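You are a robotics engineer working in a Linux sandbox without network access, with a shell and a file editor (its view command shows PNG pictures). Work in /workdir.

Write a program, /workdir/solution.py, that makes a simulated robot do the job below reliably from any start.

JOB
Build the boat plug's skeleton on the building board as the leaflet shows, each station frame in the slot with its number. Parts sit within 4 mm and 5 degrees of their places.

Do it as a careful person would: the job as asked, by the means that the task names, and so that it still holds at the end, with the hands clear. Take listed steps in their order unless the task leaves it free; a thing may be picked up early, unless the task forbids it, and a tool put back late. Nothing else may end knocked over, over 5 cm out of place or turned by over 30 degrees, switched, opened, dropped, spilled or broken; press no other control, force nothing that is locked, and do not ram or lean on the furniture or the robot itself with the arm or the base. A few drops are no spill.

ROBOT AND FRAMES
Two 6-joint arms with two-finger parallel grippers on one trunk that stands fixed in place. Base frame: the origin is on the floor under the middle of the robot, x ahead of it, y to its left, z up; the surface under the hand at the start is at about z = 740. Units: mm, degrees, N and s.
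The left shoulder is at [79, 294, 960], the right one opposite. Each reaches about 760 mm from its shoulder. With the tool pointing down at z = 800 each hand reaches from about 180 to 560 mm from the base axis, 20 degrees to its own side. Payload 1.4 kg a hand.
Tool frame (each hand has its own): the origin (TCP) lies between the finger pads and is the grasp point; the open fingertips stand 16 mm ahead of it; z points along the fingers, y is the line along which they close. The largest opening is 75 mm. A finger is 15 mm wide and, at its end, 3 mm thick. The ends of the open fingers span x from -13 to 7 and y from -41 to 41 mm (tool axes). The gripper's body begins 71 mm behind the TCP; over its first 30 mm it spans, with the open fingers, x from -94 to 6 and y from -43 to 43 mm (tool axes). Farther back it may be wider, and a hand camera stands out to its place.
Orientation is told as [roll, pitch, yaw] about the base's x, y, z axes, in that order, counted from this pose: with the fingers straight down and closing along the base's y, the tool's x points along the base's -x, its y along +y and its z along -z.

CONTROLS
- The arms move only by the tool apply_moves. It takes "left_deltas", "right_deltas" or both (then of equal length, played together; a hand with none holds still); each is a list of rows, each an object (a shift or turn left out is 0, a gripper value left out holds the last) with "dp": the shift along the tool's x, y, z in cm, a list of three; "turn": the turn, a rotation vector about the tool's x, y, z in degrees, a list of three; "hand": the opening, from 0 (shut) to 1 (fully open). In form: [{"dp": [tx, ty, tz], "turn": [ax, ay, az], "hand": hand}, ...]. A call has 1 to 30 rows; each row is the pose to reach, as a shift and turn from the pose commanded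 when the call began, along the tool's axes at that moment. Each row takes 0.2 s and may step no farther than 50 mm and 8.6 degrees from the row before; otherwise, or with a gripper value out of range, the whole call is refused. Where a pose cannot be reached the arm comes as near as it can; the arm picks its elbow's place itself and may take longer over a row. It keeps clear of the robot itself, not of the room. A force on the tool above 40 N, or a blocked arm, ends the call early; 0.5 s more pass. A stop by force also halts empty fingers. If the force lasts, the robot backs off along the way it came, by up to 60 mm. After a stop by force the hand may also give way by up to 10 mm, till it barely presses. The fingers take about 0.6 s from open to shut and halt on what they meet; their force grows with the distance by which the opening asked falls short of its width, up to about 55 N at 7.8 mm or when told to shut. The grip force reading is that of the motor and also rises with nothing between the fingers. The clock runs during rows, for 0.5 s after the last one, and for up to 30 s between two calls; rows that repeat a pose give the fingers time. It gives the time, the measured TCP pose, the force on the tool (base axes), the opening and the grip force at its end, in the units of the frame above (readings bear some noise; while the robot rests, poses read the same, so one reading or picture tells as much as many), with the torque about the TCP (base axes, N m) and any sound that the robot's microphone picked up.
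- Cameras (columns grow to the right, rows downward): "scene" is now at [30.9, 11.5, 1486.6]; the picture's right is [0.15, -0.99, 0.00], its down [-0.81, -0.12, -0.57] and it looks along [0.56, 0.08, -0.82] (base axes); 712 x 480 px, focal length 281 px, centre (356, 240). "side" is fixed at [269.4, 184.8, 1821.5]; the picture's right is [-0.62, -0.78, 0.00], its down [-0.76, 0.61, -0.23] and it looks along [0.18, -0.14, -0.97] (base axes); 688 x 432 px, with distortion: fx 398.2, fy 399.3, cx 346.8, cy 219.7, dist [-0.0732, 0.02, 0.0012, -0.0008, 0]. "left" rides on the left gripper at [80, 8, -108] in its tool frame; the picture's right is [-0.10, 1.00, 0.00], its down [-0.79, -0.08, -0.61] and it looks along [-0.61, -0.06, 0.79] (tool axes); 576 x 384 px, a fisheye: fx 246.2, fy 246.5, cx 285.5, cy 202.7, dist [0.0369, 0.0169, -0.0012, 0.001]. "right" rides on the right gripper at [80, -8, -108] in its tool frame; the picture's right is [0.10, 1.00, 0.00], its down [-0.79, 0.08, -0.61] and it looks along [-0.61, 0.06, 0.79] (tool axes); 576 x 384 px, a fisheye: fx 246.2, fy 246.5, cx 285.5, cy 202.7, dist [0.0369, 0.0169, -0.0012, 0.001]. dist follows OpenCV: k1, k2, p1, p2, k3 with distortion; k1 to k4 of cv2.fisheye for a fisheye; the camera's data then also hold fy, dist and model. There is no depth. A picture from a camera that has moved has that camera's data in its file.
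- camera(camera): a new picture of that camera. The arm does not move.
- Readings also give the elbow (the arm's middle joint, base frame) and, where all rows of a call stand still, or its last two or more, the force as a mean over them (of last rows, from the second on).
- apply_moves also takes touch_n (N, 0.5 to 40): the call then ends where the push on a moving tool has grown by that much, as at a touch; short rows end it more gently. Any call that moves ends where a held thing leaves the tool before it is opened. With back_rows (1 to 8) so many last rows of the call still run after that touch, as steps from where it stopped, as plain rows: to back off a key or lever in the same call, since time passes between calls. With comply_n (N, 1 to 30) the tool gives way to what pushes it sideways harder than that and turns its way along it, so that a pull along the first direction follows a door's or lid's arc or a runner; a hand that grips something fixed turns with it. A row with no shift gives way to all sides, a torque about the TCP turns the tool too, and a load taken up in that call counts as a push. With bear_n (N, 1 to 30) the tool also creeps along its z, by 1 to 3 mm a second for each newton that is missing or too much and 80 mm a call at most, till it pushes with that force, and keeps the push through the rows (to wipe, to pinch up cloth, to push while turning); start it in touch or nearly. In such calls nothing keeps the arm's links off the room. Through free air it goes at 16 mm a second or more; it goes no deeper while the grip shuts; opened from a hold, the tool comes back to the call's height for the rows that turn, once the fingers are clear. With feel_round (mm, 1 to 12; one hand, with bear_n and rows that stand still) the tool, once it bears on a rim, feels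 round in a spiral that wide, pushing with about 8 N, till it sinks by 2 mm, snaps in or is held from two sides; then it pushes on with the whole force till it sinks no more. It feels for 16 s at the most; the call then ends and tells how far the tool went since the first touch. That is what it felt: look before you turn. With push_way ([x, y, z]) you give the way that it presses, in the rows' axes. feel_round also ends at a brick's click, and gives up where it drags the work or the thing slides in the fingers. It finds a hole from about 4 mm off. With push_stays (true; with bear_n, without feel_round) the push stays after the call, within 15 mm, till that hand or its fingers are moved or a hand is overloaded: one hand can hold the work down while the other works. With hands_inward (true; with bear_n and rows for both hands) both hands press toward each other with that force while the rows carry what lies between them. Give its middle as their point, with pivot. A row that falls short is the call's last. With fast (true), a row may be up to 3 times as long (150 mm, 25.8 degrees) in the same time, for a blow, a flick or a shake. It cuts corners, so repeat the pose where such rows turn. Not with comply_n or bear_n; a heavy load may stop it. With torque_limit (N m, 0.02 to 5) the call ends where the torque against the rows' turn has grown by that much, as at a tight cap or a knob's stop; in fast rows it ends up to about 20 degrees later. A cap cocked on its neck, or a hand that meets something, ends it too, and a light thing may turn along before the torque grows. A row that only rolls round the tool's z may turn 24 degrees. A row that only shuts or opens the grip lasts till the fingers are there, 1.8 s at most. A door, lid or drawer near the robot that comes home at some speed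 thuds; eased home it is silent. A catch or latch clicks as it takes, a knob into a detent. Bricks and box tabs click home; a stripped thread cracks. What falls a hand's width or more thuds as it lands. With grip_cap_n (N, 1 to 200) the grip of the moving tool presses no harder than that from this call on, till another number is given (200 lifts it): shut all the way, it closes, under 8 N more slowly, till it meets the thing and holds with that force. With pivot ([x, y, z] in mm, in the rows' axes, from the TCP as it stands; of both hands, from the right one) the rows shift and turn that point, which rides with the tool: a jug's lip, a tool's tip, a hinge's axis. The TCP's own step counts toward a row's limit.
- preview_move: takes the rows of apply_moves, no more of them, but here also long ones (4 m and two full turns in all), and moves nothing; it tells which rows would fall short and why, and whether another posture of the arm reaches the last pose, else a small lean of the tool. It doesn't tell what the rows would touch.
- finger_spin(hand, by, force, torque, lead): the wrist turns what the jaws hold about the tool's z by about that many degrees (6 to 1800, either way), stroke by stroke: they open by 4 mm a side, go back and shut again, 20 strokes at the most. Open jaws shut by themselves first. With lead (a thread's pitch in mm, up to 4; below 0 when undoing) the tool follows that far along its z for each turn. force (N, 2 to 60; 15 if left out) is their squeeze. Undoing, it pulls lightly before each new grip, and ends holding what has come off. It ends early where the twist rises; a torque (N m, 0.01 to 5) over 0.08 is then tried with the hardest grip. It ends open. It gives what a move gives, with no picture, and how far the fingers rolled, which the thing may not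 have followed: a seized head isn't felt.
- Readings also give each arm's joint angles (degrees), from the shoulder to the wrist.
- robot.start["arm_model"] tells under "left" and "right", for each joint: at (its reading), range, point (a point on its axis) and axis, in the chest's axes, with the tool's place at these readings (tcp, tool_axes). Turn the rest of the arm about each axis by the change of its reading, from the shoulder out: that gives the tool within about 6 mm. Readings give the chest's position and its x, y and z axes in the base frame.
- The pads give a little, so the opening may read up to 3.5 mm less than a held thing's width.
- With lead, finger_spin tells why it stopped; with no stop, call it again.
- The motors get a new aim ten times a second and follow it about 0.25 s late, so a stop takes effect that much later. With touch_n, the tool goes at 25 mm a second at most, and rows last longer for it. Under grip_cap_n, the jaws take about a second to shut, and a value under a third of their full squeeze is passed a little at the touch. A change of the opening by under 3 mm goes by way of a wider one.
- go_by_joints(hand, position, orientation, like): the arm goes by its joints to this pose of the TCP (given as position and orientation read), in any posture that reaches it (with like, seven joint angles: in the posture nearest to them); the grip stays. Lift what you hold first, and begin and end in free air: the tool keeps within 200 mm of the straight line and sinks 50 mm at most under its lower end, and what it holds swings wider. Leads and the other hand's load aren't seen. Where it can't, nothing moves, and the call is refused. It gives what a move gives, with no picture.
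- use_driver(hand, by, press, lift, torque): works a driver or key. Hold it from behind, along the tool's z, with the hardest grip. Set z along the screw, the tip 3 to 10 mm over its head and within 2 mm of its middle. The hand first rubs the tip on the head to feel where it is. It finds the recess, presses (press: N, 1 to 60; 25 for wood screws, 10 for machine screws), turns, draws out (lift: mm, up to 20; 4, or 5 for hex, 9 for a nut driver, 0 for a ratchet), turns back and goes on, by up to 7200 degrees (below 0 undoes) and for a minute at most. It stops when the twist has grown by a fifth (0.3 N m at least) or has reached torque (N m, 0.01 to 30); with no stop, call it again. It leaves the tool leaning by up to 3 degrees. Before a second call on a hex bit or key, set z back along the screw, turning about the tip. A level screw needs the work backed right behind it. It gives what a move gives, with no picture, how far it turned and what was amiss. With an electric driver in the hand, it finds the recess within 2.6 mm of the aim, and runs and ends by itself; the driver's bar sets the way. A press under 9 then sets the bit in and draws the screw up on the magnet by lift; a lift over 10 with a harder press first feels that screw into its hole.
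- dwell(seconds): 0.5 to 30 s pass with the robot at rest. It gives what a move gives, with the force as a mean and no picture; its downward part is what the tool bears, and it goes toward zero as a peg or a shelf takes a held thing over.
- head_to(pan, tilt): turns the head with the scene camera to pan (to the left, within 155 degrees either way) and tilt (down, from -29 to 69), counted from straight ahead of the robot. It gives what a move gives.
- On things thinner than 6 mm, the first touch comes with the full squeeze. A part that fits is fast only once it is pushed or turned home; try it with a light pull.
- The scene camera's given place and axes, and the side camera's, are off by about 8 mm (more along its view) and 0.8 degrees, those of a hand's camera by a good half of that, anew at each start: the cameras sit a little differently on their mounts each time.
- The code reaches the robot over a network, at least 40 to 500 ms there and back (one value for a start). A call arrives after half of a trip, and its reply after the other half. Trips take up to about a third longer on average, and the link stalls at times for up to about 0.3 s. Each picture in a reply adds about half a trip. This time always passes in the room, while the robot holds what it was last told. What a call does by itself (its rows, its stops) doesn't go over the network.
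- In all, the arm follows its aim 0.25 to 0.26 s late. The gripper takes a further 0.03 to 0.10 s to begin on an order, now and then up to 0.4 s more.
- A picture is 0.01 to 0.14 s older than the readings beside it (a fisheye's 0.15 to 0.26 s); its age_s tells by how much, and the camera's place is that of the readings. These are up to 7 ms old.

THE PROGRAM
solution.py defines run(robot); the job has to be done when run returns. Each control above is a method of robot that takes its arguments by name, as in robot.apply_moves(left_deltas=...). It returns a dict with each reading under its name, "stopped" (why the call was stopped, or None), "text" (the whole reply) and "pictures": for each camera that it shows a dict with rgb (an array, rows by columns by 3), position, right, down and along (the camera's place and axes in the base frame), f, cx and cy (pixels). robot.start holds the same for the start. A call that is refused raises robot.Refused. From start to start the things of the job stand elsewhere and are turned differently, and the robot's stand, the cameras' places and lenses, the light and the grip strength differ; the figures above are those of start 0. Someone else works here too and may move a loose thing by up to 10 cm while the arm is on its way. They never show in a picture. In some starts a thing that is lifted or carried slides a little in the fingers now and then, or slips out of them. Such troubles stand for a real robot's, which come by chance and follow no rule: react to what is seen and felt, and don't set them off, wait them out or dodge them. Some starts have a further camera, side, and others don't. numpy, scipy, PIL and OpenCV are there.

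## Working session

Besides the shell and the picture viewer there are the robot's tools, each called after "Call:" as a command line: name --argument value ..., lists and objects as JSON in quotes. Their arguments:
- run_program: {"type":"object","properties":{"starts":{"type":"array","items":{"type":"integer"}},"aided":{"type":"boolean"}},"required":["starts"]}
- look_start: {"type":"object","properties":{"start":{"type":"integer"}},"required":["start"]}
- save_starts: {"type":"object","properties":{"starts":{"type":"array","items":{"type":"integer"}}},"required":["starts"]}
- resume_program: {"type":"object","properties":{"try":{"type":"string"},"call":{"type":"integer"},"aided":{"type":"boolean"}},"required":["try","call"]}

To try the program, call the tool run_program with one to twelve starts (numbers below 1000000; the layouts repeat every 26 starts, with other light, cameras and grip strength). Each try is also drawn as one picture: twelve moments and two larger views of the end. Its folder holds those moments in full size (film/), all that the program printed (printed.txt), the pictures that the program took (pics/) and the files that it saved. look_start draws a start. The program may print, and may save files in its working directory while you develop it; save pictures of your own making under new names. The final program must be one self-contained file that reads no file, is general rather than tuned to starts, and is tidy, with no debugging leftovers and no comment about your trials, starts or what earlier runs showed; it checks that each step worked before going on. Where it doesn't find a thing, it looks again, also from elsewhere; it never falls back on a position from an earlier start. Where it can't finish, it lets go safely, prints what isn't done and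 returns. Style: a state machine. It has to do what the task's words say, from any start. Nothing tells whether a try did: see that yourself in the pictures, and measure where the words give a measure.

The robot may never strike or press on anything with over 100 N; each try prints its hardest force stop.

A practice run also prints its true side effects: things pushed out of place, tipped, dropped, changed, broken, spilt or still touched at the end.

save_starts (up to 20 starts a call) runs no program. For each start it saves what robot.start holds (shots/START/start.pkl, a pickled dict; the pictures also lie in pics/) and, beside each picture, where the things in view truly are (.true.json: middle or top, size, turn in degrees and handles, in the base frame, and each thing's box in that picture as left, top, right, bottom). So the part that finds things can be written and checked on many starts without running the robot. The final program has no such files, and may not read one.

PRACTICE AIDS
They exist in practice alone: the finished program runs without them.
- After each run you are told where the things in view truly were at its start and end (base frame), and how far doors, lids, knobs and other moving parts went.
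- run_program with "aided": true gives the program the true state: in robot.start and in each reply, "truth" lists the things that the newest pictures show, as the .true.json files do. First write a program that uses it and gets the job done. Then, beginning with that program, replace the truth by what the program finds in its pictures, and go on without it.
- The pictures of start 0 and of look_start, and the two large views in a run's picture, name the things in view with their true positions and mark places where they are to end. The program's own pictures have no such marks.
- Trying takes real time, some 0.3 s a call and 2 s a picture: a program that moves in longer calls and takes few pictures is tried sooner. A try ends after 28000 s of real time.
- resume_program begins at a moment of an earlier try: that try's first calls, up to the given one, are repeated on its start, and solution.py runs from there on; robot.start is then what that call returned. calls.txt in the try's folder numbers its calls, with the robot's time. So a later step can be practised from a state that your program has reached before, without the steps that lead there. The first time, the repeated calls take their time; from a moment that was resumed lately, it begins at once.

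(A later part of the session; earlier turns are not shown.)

```bash
cd /workdir && cat src/h_move.py
```

```text
# ---------------------------------------------------------------------------
# Moving an arm
# ---------------------------------------------------------------------------

SLACK = np.array([0.12, 0.25, -0.4, 0.6, 0.6, 0.6])
CALL_ROWS = 30
QUIVER = [1.0]


class Link:
    """The robot with its latest readings. A call that is refused or stopped is a setback."""

    def __init__(self, robot):
        self.robot, self.readings, self.arms = robot, robot.start, []

    def call(self, control, **arguments):
        try:
            reply = getattr(self.robot, control)(**arguments)
        except self.robot.Refused as reason:
            raise Setback(f"{control} was refused: {reason}") from None
        if "left_position" in reply:
            self.readings = reply
        if reply.get("stopped"):
            for arm in self.arms:
                arm.aim, arm.parked = arm.posture, False
            raise Setback(reply["stopped"].split(";")[0])
        return reply

    def picture(self, camera):
        return Picture(self.call("camera", camera=camera)["pictures"][camera])


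def swings(size, count=6):
    """Shrinking swings to and fro; they leave the joints in the middle of their friction."""
    return np.outer(np.repeat(np.linspace(size, 0.7, count) * (-1) ** np.arange(count), 2), SLACK)


class Arm:
    """One arm. `aim` is the posture last asked for; `held` is the pose in its camera of `load`, taken by `grip`."""

    def __init__(self, link, hand):
        self.link, self.hand, self.side = link, hand, SIDES[hand]
        start = link.readings
        told = Picture(start["pictures"][hand]).told
        self.calibration = Calibration(self.side, inv(read_pose(start, hand)) @ told)
        self.aim, self.parked, self.calibrated = self.posture, False, False
        self.load = self.held = self.grip = None
        link.arms.append(self)

    @property
    def posture(self):
        return joints_for(self.side, read_pose(self.link.readings, self.hand))

    @property
    def width(self):
        return float(self.link.readings[self.hand + "_width"])

    @property
    def tool(self):
        return self.calibration.tool(self.posture)

    @property
    def hold(self):
        """The tool's pose on its load."""
        return inv(self.calibration.mount() @ self.held)

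    @property
    def load_pose(self):
        return self.tool @ inv(self.hold)

    def slack(self, shift, turn):
        """The spread of the load's pose if it may have slid and turned so much between the pads."""
        return spread_at(spread_of(shift, 0.5, shift, 0.5, turn, 0.5), inv(self.hold @ pose(PAD)))

    def shapes(self):
        return [(shape, self.tool) for shape in gripper_shapes(round(self.width))]

    def send(self, postures, opening=None, **options):
        """Runs one call's rows."""
        steps = [between(forward(self.side, self.aim), T) for T in forward(self.side, np.array(postures))]
        rows = [{"dp": (step[:3] / 10).tolist(), "turn": step[3:].tolist()} for step in steps]
        if opening is not None:
            rows[0]["hand"] = float(opening / FULL_OPENING)
        self.link.call("apply_moves", **{self.hand + "_deltas": rows}, **options)
        self.aim, self.parked = postures[-1], False

    def play(self, postures, opening=None):
        """Runs through some postures, a row each."""
        while len(postures):
            turns = np.abs(np.diff([self.aim, *postures[:CALL_ROWS]], axis=0)).sum(1).cumsum()
            count = max(1, np.sum(turns < 170))
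            self.send(postures[:count], opening)
            postures = postures[count:]
            lag = between(forward(self.side, self.aim), forward(self.side, self.posture))
            if np.linalg.norm(lag * (1, 1, 1, 4, 4, 4)) > 45:
                self.aim = self.posture
                raise Setback(f"the {self.hand} arm fell short")

    def take_reading_for_aim(self, play=0.0):
        """Where the tool has come to rest, give or take some play, tells of the position that was asked for."""
        T = forward(self.side, self.aim)
        miss = (forward(self.side, self.posture) - T)[:3, 3]
        self.aim = joints_for(self.side, shifted(T, miss * (1 - play ** 2 / (miss @ miss + play ** 2 + 1e-9))))
        return np.linalg.norm(miss)

    def paced(self, way, stride, ramp=()):
        """Rows along a way of postures, the tool going so many mm in each; shorter ones at its ends, by `ramp`."""
        fine = np.concatenate([np.linspace(a, b, 2 + int(np.abs(b - a).max() / 3))[1:] for a, b in zip(way, way[1:])])
        fine = np.r_[way[:1], fine]
        tools = forward(self.side, fine)
        steps = inv(tools[:-1]) @ tools[1:]
        turns = np.degrees(Rotation.from_matrix(steps[:, :3, :3]).magnitude())
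        gone = np.cumsum(np.r_[0, np.maximum(np.linalg.norm(steps[:, :3, 3], axis=1), 5.6 * turns)])
        ramp = np.r_[0, ramp] * min(stride, gone[-1] / 2)
        inner = np.linspace(ramp[-1], gone[-1] - ramp[-1], 2 + int((gone[-1] - 2 * ramp[-1]) / stride))
        marks = np.r_[ramp[:-1], inner, gone[-1] - ramp[-2::-1]][1:]
        return list(np.array([np.interp(marks, gone, column) for column in fine.T]).T)

    def line(self, T, stride=10.0):
        """Postures that take the tool straight to the true pose T."""
        here = self.calibration.tool(self.aim)
        step = between(here, T)
        count = 1 + int(max(np.linalg.norm(step[:3]), 5.6 * np.linalg.norm(step[3:])) / stride)
        postures, margins = self.calibration.joints(np.array([nudged(here, step * k / count) for k in range(1, count + 1)]))
        if margins.min() < -1:
            raise Setback(f"the {self.hand} arm cannot go straight there")
        return list(postures)

    def glide(self, T, opening=None, stride=10.0):
        postures = self.line(T, stride)
        self.play(postures + postures[-1:], opening)

    def settle(self, postures, size=1.8):
        """Runs through the postures and comes to rest at the last; gives by how many mm it has missed it."""
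        q = postures[-1]
        self.play(postures + list(q + swings(size)) + [q])
        return self.take_reading_for_aim(play=2.0)

    def press(self, force, rows, radii=(0, 0), correction=SAME):
        """Bears straight down for some rows, after a correction, circling out to radii in x and y and in again."""
        count, here = np.arange(rows), self.calibration.tool(self.aim)
        shares = np.interp(count / rows, (0, 0.15, 0.45, 0.95), (0, 0.7, 1, 0))
        shifts = shares[:, None] * np.c_[radii[0] * np.cos(1.1 * count), radii[1] * np.sin(1.1 * count), 0 * count]
        postures = self.calibration.joints(shifted(correction @ here, shifts))[0]
        if postures[:, 2].min() < JOINT_LOW[2]:
            raise Setback(f"the {self.hand} arm is too far stretched to press")
        postures[:-1] += QUIVER[0] * np.outer(np.resize((1, 1, -1, -1), rows - 1), SLACK)
        self.send(list(postures), bear_n=force, push_way=(-self.tool[2, :3]).tolist())
        self.take_reading_for_aim()

    def shift(self, shift):
        goal = self.within_reach(shifted(self.calibration.tool(self.aim), shift))
        self.play(self.paced([self.aim, goal], 12))

    def set_opening(self, opening):
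        self.play([self.aim], min(opening, FULL_OPENING))

    def close_on(self, part, T, grip):
        """Goes on to a grip of the part at T, and takes it."""
        entry = T @ grip.entry
        if self.settle(self.line(entry), size=1.4) > 6:
            self.aim = self.posture
            raise Setback(f"the fingers do not get round the {part.name}")
        self.set_opening(0)
        if not grip.width - 5 < self.width < grip.width + 3:
            raise Setback(f"the fingers missed the {part.name}")
        hold = nudged(grip.hold, between(entry, self.tool) * (1, 0, 1, 0, 1, 0))
        self.load, self.held, self.grip = part, inv(hold @ self.calibration.mount()), grip

    def let_go(self):
        self.load = None
        self.set_opening(min(self.grip.width + 12, self.grip.opening))

    def check_hold(self):
        """Notes a load that has slipped out as fallen; tells whether the hand holds one."""
        if self.load and self.width < self.grip.width - 5:
            self.load.pose, self.load.slotted, self.load.fallen = None, False, True
            self.load = None
        return self.load is not None

    def get_clear(self):
        """Lifts a load; or opens a little and draws back along the fingers."""
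        if self.check_hold():
            self.shift(50 * UP)
        elif np.abs(self.aim - park_posture(self.side)).max() > 10:
            self.set_opening(self.width + 10)
            self.shift(-60 * self.tool[:3, 2])

    def within_reach(self, T):
        """A posture for the pose T, drawn in toward the shoulder as far as needed."""
        inward = unit(np.array([60 - T[0, 3], 300 * self.side - T[1, 3], 0]))
        postures = self.calibration.joints(np.array([shifted(T, inward * pull) for pull in range(0, 250, 8)]))[0]
        q = postures[np.argmax(postures[:, 2] > JOINT_LOW[2] + 5)]
        return np.clip(q, JOINT_LOW + 3, JOINT_HIGH - 3)

    def cloud(self, opening):
        """Points on the gripper and its load, in the tool's frame."""
        points = gripper_cloud(round(opening))
        if self.load is None:
            return points
        return np.r_[points, carry(inv(self.hold), self.load.shape.cloud(5))]

    def high_way(self, goal, height):
        """Postures that rise to a height over the table, cross over, and sink to the posture `goal`."""
        sides = []
        for q in (self.aim, goal):
            T = self.calibration.tool(q)
            rise = TABLE + height - T[2, 3]
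            sides.append([q] + [self.within_reach(shifted(T, UP * rise * share)) for share in (0.5, 1) if rise > 5])
        return sides[0] + sides[1][::-1]

    def low_way(self, goal, obstacles, lane):
        """Postures that take the load close over what lies beneath: toward the robot as far as x = lane,
        along the table while it turns, and from there to its goal."""
        middle, cloud = carry(inv(self.hold), [self.load.shape.middle]), self.cloud(self.width)
        first, last = carry(self.calibration.tool(np.array([self.aim, goal])), middle)[:, 0]
        corners = np.array([first, *np.minimum((first, last), (lane, np.inf, np.inf)), last])
        legs = np.linspace(0, 3, 76)
        tools = self.calibration.tool(self.aim + np.clip(legs - 1, 0, 1)[:, None] * (goal - self.aim))
        places = np.array([np.interp(legs, range(4), column) for column in corners.T]).T * (1, 1, 0)
        tools = shifted(tools, places - carry(tools, middle)[:, 0])
        points = carry(tools, cloud)
        way = np.cumsum(np.r_[0, np.linalg.norm(np.diff(points, axis=0), axis=-1).max(1)])
        heights = obstacles.rise(points)
        heights[[0, -1]] = np.maximum(heights[[0, -1]], (first[2], last[2]))
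        heights = (heights - 0.8 * np.abs(way - way[:, None])).max(1)
        return [self.aim, *(self.within_reach(shifted(T, UP * z)) for T, z in zip(tools, heights)), goal]

    def tightness(self, way, obstacles, cloud):
        """What a way costs for its length and, far more, for passing close by things."""
        postures = np.array(self.paced(way, 12))
        tools = self.calibration.tool(postures)
        room = np.minimum(obstacles.room(carry(tools, cloud)), 1 + body_room(carry(forward(self.side, postures), cloud)))
        gone = np.cumsum(np.r_[0, np.linalg.norm(np.diff(tools[:, :3, 3], axis=0), axis=1)])
        wanted = np.searchsorted(GAPS, 0.45 * np.minimum(gone, gone[-1] - gone))
        return np.sum(np.maximum(wanted - room, 0) ** 2) + 5 * np.sum(room == 0) + gone[-1] / 400

    def route(self, goal, obstacles, opening=None, lanes=()):
        """The rows that lead to the posture `goal`. A load keeps low, in the first of `lanes` that is not too tight."""
        cloud = self.cloud(max(self.width, opening or 0))
        ways = [self.low_way(goal, obstacles, lane) for lane in lanes]
        ways += [self.high_way(goal, height) for height in (0, 100, 140, 180, 220, 260, 300)]
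        costs = [self.tightness(way, obstacles, cloud) + 6 * min(n, len(lanes)) for n, way in enumerate(ways)]
        return self.paced(ways[np.argmin(costs)], 25 if self.load else 42, ramp=(0.2, 0.55))

    def travel(self, goal, obstacles, opening=None, lanes=()):
        self.play(self.route(goal, obstacles, opening, lanes) + [goal] * 3, opening)

    def outlook(self, worker, T, things):
        """A posture from which the camera sees the broad side of the other arm's load at T; or None."""
        shape, tool = worker.load.shape, T @ worker.hold
        points = carry(T, shape.vertices[::1 + len(shape.vertices) // 30])
        draws = np.random.default_rng(0).uniform((-330, -150, 80, -20, -35, -100), (30, 330, 230, 20, 15, 50), (20000, 6))
        draws *= (1, self.side, 1, self.side, 1, self.side)
        tools = tool_pose(draws[:, :3] + (*points.mean(0)[:2], TABLE), draws[:, 3:])
        postures, margins = self.calibration.joints(tools)
        cameras = tools @ self.calibration.mount()
        rays = points - cameras[:, None, :3, 3]
        worth = np.abs(rays @ tool[:3, 1]) / (np.sum(rays ** 2, -1) + 150 ** 2)
        rays = unit(rays @ cameras[:, :3, :3])
        worth *= (np.abs(rays[..., 0]) < 0.8) & (np.abs(rays[..., 1]) < 0.55) & (rays[..., 2] > 0.55)
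        working = np.array([worker.calibration.joints(shifted(tool, UP * rise))[0] for rise in (0, 50)])
        usable = (margins > 10) & (arms_gap(self.side, postures[:, None], working).min(1) > 35)
        obstacles, cloud = Obstacles(things + [(shape, T)]), gripper_cloud(FULL_OPENING)
        hands = [(s, tool) for s in gripper_shapes(round(worker.width))]
        choices = []
        for n in np.argsort(-worth.mean(1) * usable)[:300]:
            way = np.linspace(self.aim, postures[n], 12)
            if (usable[n] and obstacles.room(carry(tools[n], cloud)) == len(GAPS)
                    and body_room(carry(forward(self.side, postures[n]), cloud)) == len(GAPS)
                    and arms_gap(self.side, way[:, None], working).min() > 25):
                scene = [(s, inv(cameras[n]) @ B) for s, B in things + hands + [(s, tools[n]) for s in gripper_shapes(FULL_OPENING)]]
                free = cast(rays[n], scene, UP)[0] > np.linalg.norm(points - cameras[n, :3, 3], axis=1) - 3
                choices.append(((worth[n] * free).mean(), n))
                if len(choices) == 60:
                    break
        return postures[max(choices)[1]] if choices else None

    def looks_at(self, point, obstacles, count=4):
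        """Postures from which the camera sees a point from close by, each from another side."""
        draws = np.random.default_rng(0).uniform((-45, -60, -100, 170), (45, 25, 100, 240), (3000, 4))
        tools = tool_pose(np.zeros((len(draws), 3)), draws[:, :3])
        cameras = tools @ self.calibration.mount()
        lines = cameras[:, :3, :3] @ unit(np.array([0, -0.35, 1]))
        tools = shifted(tools, point - draws[:, 3:] * lines - cameras[:, :3, 3])
        postures, margins = self.calibration.joints(tools)
        cloud = gripper_cloud(FULL_OPENING)[::3]
        room = np.minimum(obstacles.room(carry(tools, cloud)), body_room(carry(forward(self.side, postures), cloud)))
        usable = np.flatnonzero((margins > 8) & (room == len(GAPS)))
        chosen = sorted(usable, key=lambda n: lines[n, 2])[:1]
        while 0 < len(chosen) < count:
            steep = usable[lines[usable, 2] < max(-0.7, lines[chosen[0], 2] + 0.25)]
            chosen.append(steep[(lines[steep] @ lines[chosen].T).max(1).argmin()])
        return sorted(postures[chosen], key=lambda q: q[5])

    def park(self, obstacles):
        if not self.parked:
            position, angles = park_pose(self.side)
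            self.play(self.route(park_posture(self.side), obstacles))
            self.link.call("go_by_joints", hand=self.hand, position=position, orientation=angles)
            self.parked = True
```

```bash
cd /workdir && cat src/i_bench.py
```

```text
# ---------------------------------------------------------------------------
# What is known of the table, and the views that keep it up to date
# ---------------------------------------------------------------------------

class Bench:
    """The things on the table. The board, as first seen, sets the frame for all the rest."""

    def __init__(self):
        self.parts = make_parts()
        self.frames = [part for part in self.parts if part.shape in FRAMES]
        self.steps = make_steps(self.parts)
        self.board, self.leaflet, self.area = None, None, None
        self.racks, self.unread_racks = [], []

    def things(self, *without):
        """All that has a known place, as (shape, pose)."""
        things = [(BOARD, self.board), (LEAFLET, self.leaflet), *((RACK, T) for T in self.racks),
                  *((FULL_RACK, T) for T in self.unread_racks),
                  *((part.shape, part.pose) for part in self.parts if part not in without)]
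        return [(shape, T) for shape, T in things if T is not None and shape not in without]

    def obstacles(self, *without):
        return Obstacles(self.things(*without))

    def skeleton(self):
        """The board with the parts that stand fast in it, in its own frame; and all the other things."""
        steps = [step for step in self.steps if step.filled and not step.filled.slender and not step.base]
        return ([(BOARD, SAME)] + [(step.filled.shape, step.place) for step in steps],
                self.things(BOARD, *(step.filled for step in steps)))

    def place(self, step):
        """A step's place in the board's frame."""
        return step.base.place @ step.place if step.base else step.place

    def goal(self, step):
        """Where a step's part has to go, given where its base truly sits."""
        return (step.base.filled.pose if step.base else self.board) @ step.place

    def loose(self):
        """The parts that are neither in the skeleton nor in a rack."""
        return [part for part in self.parts if not part.seated and not part.slotted
                and (part not in self.frames or len(self.racks) * len(RACK_SLOTS) == len(self.frames))]

    def in_place(self, step, part):
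        off = between(self.board @ self.place(step), part.pose)
        return np.linalg.norm(off[:3]) < 3.2 and np.linalg.norm(off[3:]) < 4

    def seat(self, part):
        """Counts a part as seated if it sits in an open place of its own; tells whether it does."""
        for step in self.steps:
            if part in step.choice and not step.filled and self.in_place(step, part):
                step.filled, part.seated, part.slotted, part.fallen = part, True, False, False
                break
        return part.seated

    def seats_near(self, part):
        seats = [self.board @ self.place(step) for step in self.steps if part in step.choice and not step.filled]
        return [T for T in seats if np.linalg.norm(carry(T, part.shape.middle) - carry(part.pose, part.shape.middle)) < 25]

    def covered(self, step):
        """Whether other parts rest on this step's."""
        beneath = not step.filled.slender and not step.base
        return any(other.base is step or (beneath and other.filled.slender) for other in self.steps if other.filled)

    def likely_poses(self, part, views, around=None):
        """Where some views show the colour of a lost part: anywhere within reach, or around a point."""
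        traces = [Traces(view, part.colour, self.things(part)) for view in views]
        low, high = np.c_[self.area + ((-30, -60), (70, 60)), (TABLE, TABLE + 150)]
        if around is not None:
            low, high = np.maximum(low, around - 60), np.minimum(high, around + 60)
        return likely_poses(part.shape, traces, low, high)

    def pinpoint(self, part, views, guesses):
        """The pose, near one of the guesses or turned over from it, that best lays the part on the views; or None."""
        shape, others, tried, results = part.shape, self.things(part), [], []
        turn = 2.5 if part.slender else 5
        for T in [half_turned(shape, T, axis) for T in guesses for axis in (0 * UP, *np.eye(3))]:
            points = carry(T, shape.cloud(10))
            if len(tried) == 12 or any(tree.query(points)[0].max() < 6 for tree in tried):
                continue
            tried.append(cKDTree(carry(T, shape.cloud(3))))
            for size in (1, 0.5, 0.25):
                spread, scores = spread_at(spread_of(4, 4, 4, turn, 6, turn) * size ** 2, pose(-shape.middle)), []
                for view in views[::1 if size != 0.5 else -1]:
                    fit = view.fit([(shape, SAME)], T, spread, others)
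                    if fit.score > 0.3:
                        T, spread = fit.place, np.linalg.inv((fit.stiffness + np.linalg.inv(fit.cov)) / 2)
                    scores.append((fit.score * fit.count, fit.count))
            found, count = np.sum(scores, 0)
            results.append((found / (count + 30), T))
        score, T = max(results, key=lambda r: r[0], default=(0, None))
        return T if score > 0.4 else None


class View:
    """A picture from a camera whose pose is known."""

    SPACING, GOOD_SCORE = 1.5, 0.5

    def __init__(self, bench, picture, camera):
        self.bench, self.picture, self.camera, self.placed = bench, picture, camera, False

    def foreground(self):
        """What rides with the camera, as (shape, pose in the camera)."""
        return []

    def doubt(self, T):
        """The spread that the camera's own uncertainty adds to a pose."""
        return spread_of(1, 1, 1.5, 0.4, 0.4, 0.4)

    def fit(self, bodies, T, spread, others):
        """Fits bodies that lie about at T, among other things; also gives their pose on the table."""
        back = inv(self.camera)
        others = [(shape, back @ B) for shape, B in others] + self.foreground()
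        fit = Fit(self.picture, bodies, back @ T, spread + self.doubt(T), others, back[:3, 2], self.SPACING)
        fit.place = self.camera @ fit.pose
        return fit

    def top_view(self, things):
        return TopView(self.picture, self.camera, things + [(shape, self.camera @ T) for shape, T in self.foreground()])

    def fit_part(self, part, T, spread):
        """Fits one part. A slender one is slid along its length if its ends are not where they should be."""
        fits = []
        for distance in sorted(range(-104, 105, 8), key=abs):
            fit = self.fit([(part.shape, SAME)], nudged(T, part.slide(distance)), spread, self.bench.things(part))
            backing = fit.backing(part.slide(1)) if part.slender and fit.score > 0.35 else 0
            if not fits and not 0 < backing < 0.6:
                return fit
            fits.append((fit.score + 0.5 * backing - abs(distance) / 1000, fit))
        return max(fits, key=lambda f: f[0])[1]

    def fit_standing(self, part, T, shift):
        return self.fit_part(part, T, table_spread(T, shift, shift * (0.5 if part.slender else 2.5)))

    def confirm(self, part):
        """The fit of a part about where it was last seen, or None if it is not there."""
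        if part.fallen:
            fits = [self.fit_part(part, part.pose, spread_at(spread_of(1, 1, 1, 1, 1, 1), pose(-part.shape.middle)))]
        else:
            fits = [self.fit_standing(part, part.pose, 3)]
            if part.shape not in FRAMES and not (part.slender and fits[0].score > self.GOOD_SCORE):
                fits.append(self.fit_standing(part, half_turned(part.shape, part.pose), 3))
        fit = max(fits, key=lambda f: f.score * min(1, f.count / 25))
        return fit if fit.score > self.GOOD_SCORE - 0.15 * part.fallen and fit.count > 15 else None

    def seek(self, part, top_view):
        """The fit of a part wherever the picture shows it, or None."""
        fits = [(overlap, self.fit_standing(part, T, 4)) for overlap, T in top_view.candidates(part.shape, part.colour)]
        fits = [(overlap + fit.score, fit) for overlap, fit in fits if fit.score > self.GOOD_SCORE and fit.count > 15]
        merit, fit = max(fits, key=lambda f: f[0], default=(0, None))
        return fit if merit > 1.1 else None

    def find(self, parts):
        """Brings the poses of the standing ones of these parts up to date; gives back those not shown."""
        missing = []
        for part in (part for part in parts if not part.fallen):
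            fit = self.confirm(part) if part.pose is not None else None
            if fit:
                part.pose = put_down(part.shape, fit.place)
            else:
                missing.append(part)
        for part in sorted(missing, key=lambda p: -np.prod(np.sort(p.shape.high - p.shape.low)[1:])):
            fit = self.seek(part, self.top_view(self.bench.things(*missing)))
            if fit:
                part.pose = put_down(part.shape, fit.place)
                missing.remove(part)
        return missing


class HeadView(View):
    """A picture of the head's camera, placed by the board in it."""

    def __init__(self, bench, link):
        picture = link.picture("scene")
        super().__init__(bench, picture, picture.told)
        poses = [bench.board] if bench.board is not None else [
            T for _, T in self.top_view([]).candidates(BOARD, "wood", most=2)]
        bodies, others = bench.skeleton()
        fits = [self.fit(bodies, T, table_spread(T, 12, 2), others) for T in poses]
        fit = max(fits, key=lambda f: f.score, default=None)
        if fit and fit.score > (0.8 if bench.board is None else 0.5):
            if bench.board is None:
                bench.board = levelled(fit.place)
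            self.camera, self.placed = bench.board @ inv(fit.pose), True

    def doubt(self, T):
        if self.placed:
            return super().doubt(T)
        return spread_at(spread_of(5, 5, 9, 0.6, 0.6, 0.6), inv(self.camera) @ T)

    def find_leaflet(self):
        guess = self.bench.board @ pose((150, 0, 0))
        fit = self.fit([(LEAFLET, SAME)], guess, spread_of(40, 80, 1, 0.5, 0.5, 10), self.bench.things())
        self.bench.leaflet = levelled(fit.place) if fit.score > 0.3 else self.bench.board @ pose((100, 0, 0))

    def find_area(self):
        """The part of the table on which things may be stood: from its near edge to the board."""
        bench = self.bench
        x, y, _ = np.array([carry(T, shape.middle) for shape, T in bench.things(LEAFLET)]).T
        near = self.top_view([]).near_edge(x.min()) + 15
        bench.area = np.array([(near, y.min() - 70), (bench.board[0, 3] + 60, y.max() + 70)])

    def find_racks(self):
        bench = self.bench
        bodies = [(RACK, SAME)] + [(FRAMES[1], slot) for slot in RACK_SLOTS]
        while len(bench.racks) + len(bench.unread_racks) < len(FRAMES) / len(RACK_SLOTS):
            fits = [self.fit(bodies, T, table_spread(T, 6, 10), bench.things())
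                    for _, T in self.top_view(bench.things()).candidates(FULL_RACK, "wood")]
            fit = max(fits, key=lambda f: f.score, default=None)
            if fit is None or fit.score < 0.35:
                return False
            turn = 180 * round(yaw_of(inv(bench.board) @ fit.place) / 180)
            bench.unread_racks.append(nudged(levelled(fit.place), (0, 0, 0, 0, 0, turn)))
        return True


class HandView(View):
    """A picture of a hand's camera. What it shows of fixed things corrects the arm's calibration."""

    SPACING = 2.5

    def __init__(self, bench, arm, neighbour):
        self.arm, self.neighbour = arm, neighbour
        self.calibration, self.posture = arm.calibration, arm.posture
        self.width, self.beside = round(arm.width), neighbour.shapes()
        self.calibration.arrive(self.posture)
        super().__init__(bench, arm.link.picture(arm.hand), self.calibration.camera(self.posture))

    def gripper(self):
        return [(shape, inv(self.calibration.mount())) for shape in gripper_shapes(self.width)]

    def foreground(self):
        shapes = self.gripper() + [(shape, inv(self.camera) @ T) for shape, T in self.beside]
        return shapes + ([(self.arm.load.shape, self.arm.held)] if self.arm.load else [])

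    def sight(self, T):
        return lambda state: inv(self.calibration.camera(self.posture, state)) @ T

    def doubt(self, T):
        if self.placed:
            return spread_of(0.2, 0.2, 0.2, 0.1, 0.1, 0.1)
        return self.calibration.expect(self.sight(T))[2]

    def learn(self, sight, fit):
        self.calibration.learn(sight, fit)
        self.camera = self.calibration.camera(self.posture)

    def learn_from(self, fit):
        """Takes in the fit of a thing on the table; gives where the thing then lies."""
        self.learn(self.sight(self.camera @ fit.guess), fit)
        return self.camera @ fit.pose

    def sight_fingers(self):
        def sight(state):
            return inv(self.calibration.mount(state))

        guess, _, spread = self.calibration.expect(sight)
        (fingers, _), body = self.gripper()
        fit = Fit(self.picture, [(fingers, SAME)], guess, spread, [body], self.camera[2, :3], 2)
        if fit.score > 0.4:
            self.learn(sight, fit)

    def sight_board(self, pressed=False):
        """Places the camera by the board. An arm that presses is bent, and learns nothing from it."""
        bench = self.bench
        bend = spread_at(spread_of(3, 3, 4, 0.7, 0.7, 0.7), inv(self.camera) @ bench.board) * pressed
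        bodies, others = bench.skeleton()
        if self.neighbour.load:
            others.append((self.neighbour.load.shape, self.neighbour.load_pose))
        fit = self.fit(bodies, bench.board, bend, others)
        if fit.score < 0.5 or fit.count < 60:
            return False
        if pressed:
            self.camera, self.placed = bench.board @ inv(fit.pose), True
        else:
            self.learn_from(fit)
        return True

    def fit_load(self, held, spread):
        back = inv(self.camera)
        others = self.gripper() + [(shape, back @ T) for shape, T in self.bench.things()]
        return Fit(self.picture, [(self.arm.load.shape, SAME)], held, spread, others, back[:3, 2], 2)

    def sight_load(self):
        """Measures how the load sits in the fingers; tells whether it is seen there.

        A flat part is seen edge-on, which tells little of its place between the pads: there the
        picture overrules what is known only if it plainly shows that the part has slid.
        """
        arm = self.arm
        for shift, turn in ((0.15, 0.1) if arm.load.flat else (2, 1.5), (6, 6)):
            fit = self.fit_load(arm.held, arm.slack(shift, turn))
            if fit.score > 0.35:
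                arm.held = fit.pose
                return True
        return False

    def sight_cocked_load(self):
        """Measures a thick part that was taken askew; tells whether it has failed to turn square to the pads."""
        arm = self.arm
        askew = between(SAME, arm.grip.hold @ inv(arm.grip.entry))
        if arm.load.flat or np.abs(askew).max() < 1:
            return False
        spread = arm.slack(2, 1.5) + np.outer(askew, askew) / 25
        fits = [self.fit_load(nudged(arm.held, share * askew), spread) for share in (0, 0.5, 1)]
        arm.held = max(fits, key=lambda f: f.score).pose
        return abs(arm.hold[:3, 1] @ arm.grip.hold[:3, 1]) < math.cos(math.radians(3))

    def sight_neighbours_load(self, T, doubt=0.0):
        """The pose of the other arm's load, which should lie at T, give or take that arm's own doubt; or None."""
        arm = self.neighbour
        for shift, turn in ((3, 2.5), (8, 8)):
            fit = self.fit_part(arm.load, T, arm.slack(shift, turn) + doubt)
            if fit.score > 0.5:
                return fit.place
        return None

    def sight_seated(self, part, seat):
        """Measures where a part sits that has only the play of its seat; tells whether it is seen there."""
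        guess = nudged(seat, between(seat, part.pose) * (0, part.slender, 0, 0, 0, 0))
        spread = spread_of(0.6, 1.5, 0.7, 0.3, 2, 0.3) if part.slender else spread_of(0.7, 1.5, 0.8, 1.5, 1.5, 1.5)
        fit = self.fit([(part.shape, SAME)], guess, spread, self.bench.things(part))
        seen = fit.score > 0.45 and fit.count > 20
        if seen:
            part.pose = fit.place
        return seen

    def read_rack(self, rack):
        """Tells the frames in a rack apart by their outlines."""
        bench = self.bench
        others = [(shape, T) for shape, T in bench.things() if T is not rack]
        bodies = [(RACK, SAME)] + [(FRAMES[1], slot) for slot in RACK_SLOTS]
        place = levelled(self.fit(bodies, rack, table_spread(rack, 2, 1), others).place)
        unknown = [part for part in bench.frames if part.pose is None and not part.seated]
        shapes = [FRAMES[1]] * len(RACK_SLOTS)
        for _ in range(2):
            standing = [(shape, place @ slot) for shape, slot in zip(shapes, RACK_SLOTS)]
            scores = np.array([[self.fit([(part.shape, SAME)], T, table_spread(T, 1, 0.5),
                                         others + [(RACK, place)] + standing[:n] + standing[n + 1:]).score
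                                for part in unknown] for n, (_, T) in enumerate(standing)])
            slots, chosen = linear_sum_assignment(scores, maximize=True)
            shapes = [unknown[k].shape for k in chosen]
        if scores[slots, chosen].min() < 0.5:
            return False
        for slot, k in zip(RACK_SLOTS, chosen):
            unknown[k].pose, unknown[k].slotted = place @ slot, True
        bench.racks.append(place)
        bench.unread_racks = [T for T in bench.unread_racks if T is not rack]
        return True
```

```bash
cd /workdir && cat src/j_build.py
```

```text
# ---------------------------------------------------------------------------
# The job, as a state machine: each state does one thing and gives back the next state
# ---------------------------------------------------------------------------

# Views of the left hand, as (offset from a thing, orientation); the right hand's are mirrored.
BOARD_VIEWS = (((-50, 110, 200), (0, -12, 0)), ((-40, 10, 150), (-12, -22, -45)),
               ((-20, 190, 150), (-22, -5, 35)), ((-90, 130, 140), (12, -30, -10)))
RACK_VIEWS = (((-70, -50, 170), (0, -15, 0)), ((-90, 40, 170), (0, -20, 0)), ((-60, -110, 150), (0, -15, 30)))
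TABLE_VIEWS = (((-30, 150, 220), (0, -25, 0)), ((-30, 400, 220), (0, -25, 15)),
               ((-200, 430, 210), (0, 5, 15)), ((-190, 130, 210), (0, 5, -25)))
HEAD_AIMS = ((0, 58), (25, 54), (-25, 54), (0, 47))
LANES = np.array([155, 110])
MOST_SETBACKS, MOST_ATTEMPTS = 20, 4


class Builder:
    """`arm` is at work; `watcher` is the other arm. `leads` lists the parts that need a close look."""

    def __init__(self, robot):
        self.link, self.bench = Link(robot), Bench()
        self.arms = {hand: Arm(self.link, hand) for hand in SIDES}
        self.arm, self.watcher = self.arms.values()
        self.plan, self.setbacks, self.attempts = None, 0, 0
        self.searched, self.reviewed, self.leads = False, True, []

    def run(self, state):
        while state:
            try:
                state = state()
            except Setback as trouble:
                print(f"Setback: {trouble}.")
                self.setbacks += 1
                state = self.recover if self.setbacks <= MOST_SETBACKS + 3 else self.finish

    # Helpers of the states

    @property
    def step(self):
        return next((step for step in self.bench.steps if not step.filled), None)

    def use(self, hand):
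        """Makes this arm the working one, with the other out of its way."""
        if self.arm.hand != hand:
            self.watcher.park(self.bench.obstacles())
            self.arm, self.watcher = self.watcher, self.arm
        self.watcher.park(self.bench.obstacles())
        return self.arm

    def view(self):
        return HandView(self.bench, self.arm, self.watcher)

    def view_from(self, thing, offset, angles, opening=FULL_OPENING):
        arm = self.arm
        T = tool_pose(thing[:3, 3] + np.multiply(offset, (1, arm.side, 1)), np.multiply(angles, (arm.side, 1, arm.side)))
        arm.travel(arm.within_reach(T), self.bench.obstacles(), opening)
        return self.view()

    def side_view(self):
        """The watcher's view of the work, placed by the board; or None."""
        view = None if self.watcher.parked else HandView(self.bench, self.watcher, self.arm)
        return view if view and view.sight_board() else None

    def planner(self, part):
        calibrations = {hand: arm.calibration for hand, arm in self.arms.items()}
        return Planner(calibrations, part, self.bench.goal(self.step), self.bench.obstacles(part), self.bench.area)

    def check_hold(self):
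        if not self.arm.check_hold():
            raise Setback(f"the {self.plan.part.name} has slipped out of the fingers")

    def replan(self, to_seat):
        """Plans anew for the load, as it is held."""
        arm = self.arm
        grip = dataclasses.replace(arm.grip, hold=arm.hold)
        return self.planner(arm.load).onward({arm.hand: (grip[None], np.zeros(1))}, to_seat)

    def look_at_seat(self, pressed=False):
        """Measures the load and its place; gives both their poses."""
        self.check_hold()
        arm, view, step = self.arm, self.view(), self.step
        if not view.sight_board(pressed):
            raise Setback("the board is not to be seen")
        seen, side_view = view.sight_load(), self.side_view()
        T = side_view and side_view.sight_neighbours_load(view.camera @ arm.held)
        if T is not None:
            arm.held = inv(view.camera) @ T
        elif not seen:
            raise Setback(f"the {arm.load.name} is not to be seen in the fingers")
        if step.base:
            (side_view or view).sight_seated(step.base.filled, self.bench.goal(step.base))
        return view.camera @ arm.held, self.bench.goal(step)

    # Getting to know the table

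    def begin(self):
        for arm in self.arms.values():
            arm.shift(UP * max(0, TABLE + 220 - arm.tool[2, 3]))
        return self.survey

    def survey(self):
        """Looks over the table with the head's camera, the arms aside."""
        bench = self.bench
        for arm in (self.watcher, self.arm):
            arm.park(bench.obstacles())
        if self.setbacks > MOST_SETBACKS:
            return self.finish
        missing, racks_found = bench.loose(), False
        for pan, tilt in HEAD_AIMS:
            if np.abs(np.subtract(self.link.readings["head pan, tilt"], (pan, tilt))).max() > 2:
                self.link.call("head_to", pan=pan, tilt=tilt)
            view = HeadView(bench, self.link)
            if view.placed:
                if bench.leaflet is None:
                    view.find_leaflet()
                racks_found, missing = view.find_racks(), view.find(missing)
                if racks_found and bench.area is None:
                    view.find_area()
                if racks_found and not missing:
                    break
        if not racks_found:
            raise Setback("the board or a rack is not to be seen")
        return self.calibrate

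    def calibrate(self):
        """Each arm looks at the board from several postures, to learn where its hand truly is."""
        for arm in self.arms.values():
            if arm.calibrated:
                continue
            self.use(arm.hand)
            sightings = 0
            for n, (offset, angles) in enumerate(BOARD_VIEWS):
                view = self.view_from(self.bench.board, offset, angles, 30 if n else FULL_OPENING)
                if n < 2:
                    view.sight_fingers()
                sightings += view.sight_board()
            if sightings < 3:
                raise Setback(f"the {arm.hand} camera does not make out the board")
            arm.calibrated = True
        return self.read_racks

    def read_racks(self):
        for rack in sorted(self.bench.unread_racks, key=lambda T: T[1, 3]):
            self.use("left" if rack[1, 3] > self.bench.board[1, 3] else "right")
            for offset, angles in RACK_VIEWS:
                view = self.view_from(rack, offset, angles)
                view.sight_board()
                if view.read_rack(rack):
                    break
            else:
                raise Setback("the frames in a rack cannot be told apart")
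        return self.choose

    def search(self):
        """Looks with the hands' cameras for the parts that the head's camera does not show standing."""
        bench, views = self.bench, []
        for hand, (offset, angles) in itertools.product((self.arm.hand, self.watcher.hand), TABLE_VIEWS):
            missing = [part for part in bench.loose() if part.pose is None]
            if missing:
                views = views or [HeadView(bench, self.link)]
                self.use(hand)
                views.append(self.view_from(bench.board, offset, angles))
                views[-1].sight_board()
                views[-1].find(missing)
        for part in (part for part in bench.loose() if part.pose is None):
            for part.pose in bench.likely_poses(part, views)[:1]:
                self.leads.append(part)
        self.searched = True
        return self.choose

    def examine(self):
        """Looks at a part from all sides, to learn how it lies."""
        bench, part, views = self.bench, self.leads.pop(0), []
        shape, middle = part.shape, carry(part.pose, part.shape.middle)
        arm = self.use("left" if middle[1] > 0 else "right")
        for posture in arm.looks_at(middle, bench.obstacles()):
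            arm.travel(posture, bench.obstacles(), FULL_OPENING)
            views.append(self.view())
            views[-1].sight_board()
        guesses = bench.seats_near(part) + [part.pose]
        part.pose = T = bench.pinpoint(part, views, guesses + bench.likely_poses(part, views, middle)) if views else None
        part.fallen, part.misses = True, 0
        if T is None:
            raise Setback(f"the {part.name} is not to be made out")
        if shape is STRINGER and T[2, 2] < 0:
            part.pose = half_turned(shape, T, X_AXIS)
        if shape in FRAMES and T[:3, 0] @ bench.board[:3, 0] < 0:
            part.pose = half_turned(shape, T)
        standing = put_down(shape, part.pose)
        if not bench.seat(part) and np.abs(between(standing, part.pose)).max() < 4:
            part.pose, part.fallen = standing, False
        return self.choose

    def review(self):
        """Looks over the skeleton, and reopens the steps whose parts do not seem to be in place."""
        bench = self.bench
        doubtful = [step for step in bench.steps if step.filled and not bench.covered(step)]
        for hand, (offset, angles) in itertools.product((self.arm.hand, self.watcher.hand), TABLE_VIEWS[::3]):
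            if doubtful:
                self.use(hand)
                view = self.view_from(bench.board, offset, angles)
                view.sight_board()
                doubtful = [step for step in doubtful if not (view.sight_seated(step.filled, bench.goal(step))
                                                              and bench.in_place(step, step.filled))]
        for step in doubtful:
            self.leads.append(step.filled)
            step.filled.seated, step.filled = False, None
        self.reviewed = True
        return self.choose

    # Moving a part

    def choose(self):
        """Plans the next move of the first step that is not done, once it is known how things lie."""
        if self.leads:
            return self.examine
        if not self.searched:
            return self.search
        if not self.reviewed:
            return self.review
        if self.step is None:
            return self.finish
        parts = [part for part in self.step.choice if not part.seated and part.pose is not None]
        if not parts:
            raise Setback(f"the {self.step.choice[0].name} is not to be seen")
        self.plan = cheapest(self.planner(part).plan() for part in parts)
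        if self.plan is None:
            self.leads += parts
            raise Setback(f"no grip reaches the {parts[0].name}")
        return self.approach

    def approach(self):
        """Brings the open hand before the part and looks at it from there."""
        plan, part, arm = self.plan, self.plan.part, self.use(self.plan.hand)
        expected = part.pose
        entry = expected @ plan.grip.entry
        arm.travel(arm.calibration.joints(hovering(part, expected, entry))[0], self.bench.obstacles(), plan.grip.opening)
        view = self.view()
        view.sight_board()
        fit = view.confirm(part)
        if fit is None:
            part.pose, part.slotted, part.misses = None, False, part.misses + 1
            part.fallen |= part.misses > 1
            raise Setback(f"the {part.name} is not where it was")
        place = view.learn_from(fit)
        part.pose = place if part.fallen else levelled(place, expected[2, 3]) if part.slotted else put_down(part.shape, place)
        moved = between(entry, part.pose @ plan.grip.entry)
        if np.linalg.norm(moved[:3]) > 10 or np.linalg.norm(moved[3:]) > (2 if part.slender and not part.fallen else 8):
            self.attempts += 1
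            if self.attempts > MOST_ATTEMPTS:
                raise Setback(f"the {part.name} seems to lie elsewhere at each look")
            return self.choose
        return self.grasp

    def grasp(self):
        """Takes the part, lifts it clear and sees how it sits in the fingers."""
        part, grip, arm = self.plan.part, self.plan.grip, self.arm
        T = part.pose
        arm.glide(hovering(part, T, T @ grip.entry))
        arm.close_on(part, T, grip)
        part.pose, part.slotted, part.fallen, part.misses = None, False, False, 0
        arm.glide(shifted(arm.tool, UP * (part.depth + 14)), stride=7)
        self.check_hold()
        view = self.view()
        if view.sight_cocked_load():
            return self.put_back
        view.sight_load()
        return self.carry

    def carry(self):
        plan, arm = self.plan, self.arm
        over = 0 if plan.next_grip else plan.part.depth + 12
        posture, margin = arm.calibration.joints(shifted(plan.target, UP * over) @ arm.hold)
        if margin < 0:
            raise Setback(f"the {plan.part.name} cannot be carried there as it is held")
        arm.travel(posture, self.bench.obstacles(), lanes=self.bench.board[0, 3] - LANES)
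        self.check_hold()
        self.attempts = 0
        return self.watch if plan.final else self.hand_over if plan.next_grip else self.set_down

    def hand_over(self):
        """The other hand takes the load, and the first lets go."""
        giver, taker, part, grip = self.arm, self.watcher, self.plan.part, self.plan.next_grip
        self.view().sight_load()
        T = giver.load_pose
        taker.travel(taker.calibration.joints(backed(T @ grip.entry, MEETING_GAP))[0], self.bench.obstacles(), grip.opening)
        for gap in (60, 45):
            T = HandView(self.bench, taker, giver).sight_neighbours_load(T, spread_of(3, 3, 3, 1, 1, 1))
            if T is None:
                raise Setback(f"the {part.name} is not to be seen in the other hand")
            taker.glide(backed(T @ grip.entry, gap))
        taker.close_on(part, T, grip)
        self.arm, self.watcher = taker, giver
        giver.let_go()
        giver.glide(backed(giver.tool, MEETING_GAP))
        giver.park(self.bench.obstacles())
        self.check_hold()
        self.view().sight_load()
        plan = self.replan(True)
        if plan is None:
            raise Setback(f"the {part.name} cannot be brought anywhere as it is held")
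        self.plan = plan
        return self.carry

    def watch(self):
        """Brings the other hand's camera to where it sees a flat load from the side."""
        bench, part = self.bench, self.plan.part
        if part.flat:
            posture = self.watcher.outlook(self.arm, shifted(self.plan.target, UP * part.depth), bench.things())
            if posture is not None:
                things = bench.things() + self.arm.shapes() + [(part.shape, self.arm.load_pose)]
                self.watcher.travel(posture, Obstacles(things), FULL_OPENING)
        return self.align

    def align(self):
        """Brings the load just over its seat."""
        arm, part = self.arm, self.plan.part
        _, goal = self.look_at_seat()
        for _ in range(3):
            if arm.settle(arm.line(shifted(goal, UP * (part.depth + 3)) @ arm.hold)) < 3:
                break
        self.attempts += 1
        return self.insert

    def insert(self):
        """Bears the load down into its seat; where it sticks or has slid along the keel, eases it to the right spot."""
        arm, part, step = self.arm, self.plan.part, self.step
        oval, lead = np.array([1, 0.3 if part.slender else 1]), 0.0
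        arm.press(4, *((28, oval * (1 + self.attempts / 2)) if self.attempts > 1 else (11 + part.depth // 4,)))
        for nudges in range(5):
            T, goal = self.look_at_seat(pressed=True)
            heights = (carry(inv(goal) @ T, part.foot) - part.foot)[:, 2]
            down = heights.mean() < 2.5 and heights.max() < 4
            if down and step.base:
                T, goal = goal, self.bench.board @ self.bench.place(step)
            if down and abs(T[1, 3] - goal[1, 3]) < 1.7 + 0.3 * nudges:
                return self.release
            if nudges == 4 or (nudges > 1 and heights.mean() > part.depth - 5):
                break
            if down:
                lead += 0.6 * (goal[1, 3] - T[1, 3])
            raised_end = np.sign(carry(goal, part.foot)[heights.argmax(), 1] - goal[1, 3]) * part.slender * (not down)
            turn = rotvec(goal @ inv(T)) * (part.slender, 0, 1)
            target = pose((goal[0, 3], goal[1, 3] + lead - raised_end, T[2, 3] + (0 if down else 3)), turn)
            arm.press(4 + nudges // 2, 22, oval * (1.5 if down else 3), target @ pose(-T[:3, 3]))
        if self.attempts == MOST_ATTEMPTS:
            raise Setback(f"the {part.name} does not go in")
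        arm.settle(arm.line(shifted(arm.tool, UP * (part.depth + 14 - heights.min())), 6))
        return self.align

    def set_down(self):
        """Stands the load on the table, to take it anew from there."""
        arm = self.arm
        self.view().sight_load()
        arm.settle(arm.line(shifted(self.plan.target, UP * 3) @ arm.hold), size=1.4)
        arm.press(2, 6)
        return self.release

    def release(self):
        """Lets go and draws back."""
        arm, part, final = self.arm, self.plan.part, self.plan.final
        tool, self.attempts = arm.tool, 0
        part.pose, part.slotted = self.bench.goal(self.step) if final else put_down(part.shape, arm.load_pose), final
        arm.let_go()
        arm.glide(hovering(part, part.pose, tool), stride=8)
        if final:
            return self.inspect
        return self.survey if self.setbacks > MOST_SETBACKS else self.choose

    def inspect(self):
        """Measures the placed part from beside it."""
        arm, part, tool, view = self.arm, self.plan.part, self.arm.tool, self.side_view()
        aside = tool[:3, 1] * np.sign(tool[:3, 1] @ ((60, 300 * arm.side, 0) - tool[:3, 3]))
        shifts = [70 * aside + 25 * UP, 40 * aside + 40 * tool[:3, 0] + 60 * UP]
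        while not (view and view.sight_seated(part, self.bench.goal(self.step)) and self.bench.seat(part)):
            if not shifts:
                part.slotted = False
                self.leads.append(part)
                break
            self.use(arm.hand).travel(arm.within_reach(shifted(tool, shifts.pop(0))), self.bench.obstacles())
            view = self.view()
            view.sight_board()
        self.reviewed = self.step is not None
        if not part.seated:
            raise Setback(f"the {part.name} does not seem to sit right")
        return self.survey

    # Setbacks, and the end

    def recover(self):
        """Gets the hands clear, the working one with its load if it still has one."""
        self.searched, self.reviewed, self.attempts = False, False, 0
        if self.plan:
            self.plan.part.failed_entries += [grip.entry for grip in (self.plan.grip, self.plan.next_grip) if grip]
        for arm in (self.watcher, self.arm) if self.plan and self.plan.next_grip else (self.arm, self.watcher):
            arm.get_clear()
        self.watcher.park(self.bench.obstacles())
        if self.arm.load:
            return self.put_back
        self.plan = None
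        return self.survey

    def put_back(self):
        """Finds free table for a load that cannot go to its place as it is held."""
        plan = self.replan(False)
        if plan is None and not self.plan.final:
            raise Setback(f"there is no room to put the {self.plan.part.name} down")
        self.plan = plan or self.plan
        return self.carry

    def finish(self):
        """Takes the arms aside and tells how the job stands. A load that is still held is lowered and let go."""
        with contextlib.suppress(Setback):
            if self.arm.load:
                for _ in range(3):
                    self.arm.press(2, CALL_ROWS)
                self.arm.let_go()
                self.arm.get_clear()
            for arm in (self.watcher, self.arm):
                arm.park(self.bench.obstacles())
        left = [step.choice[0].name for step in self.bench.steps if not step.filled]
        print(f"Not in place: {', '.join(left)}." if left else "The skeleton is built.")


def run(robot):
    builder = Builder(robot)
    builder.run(builder.begin)
```

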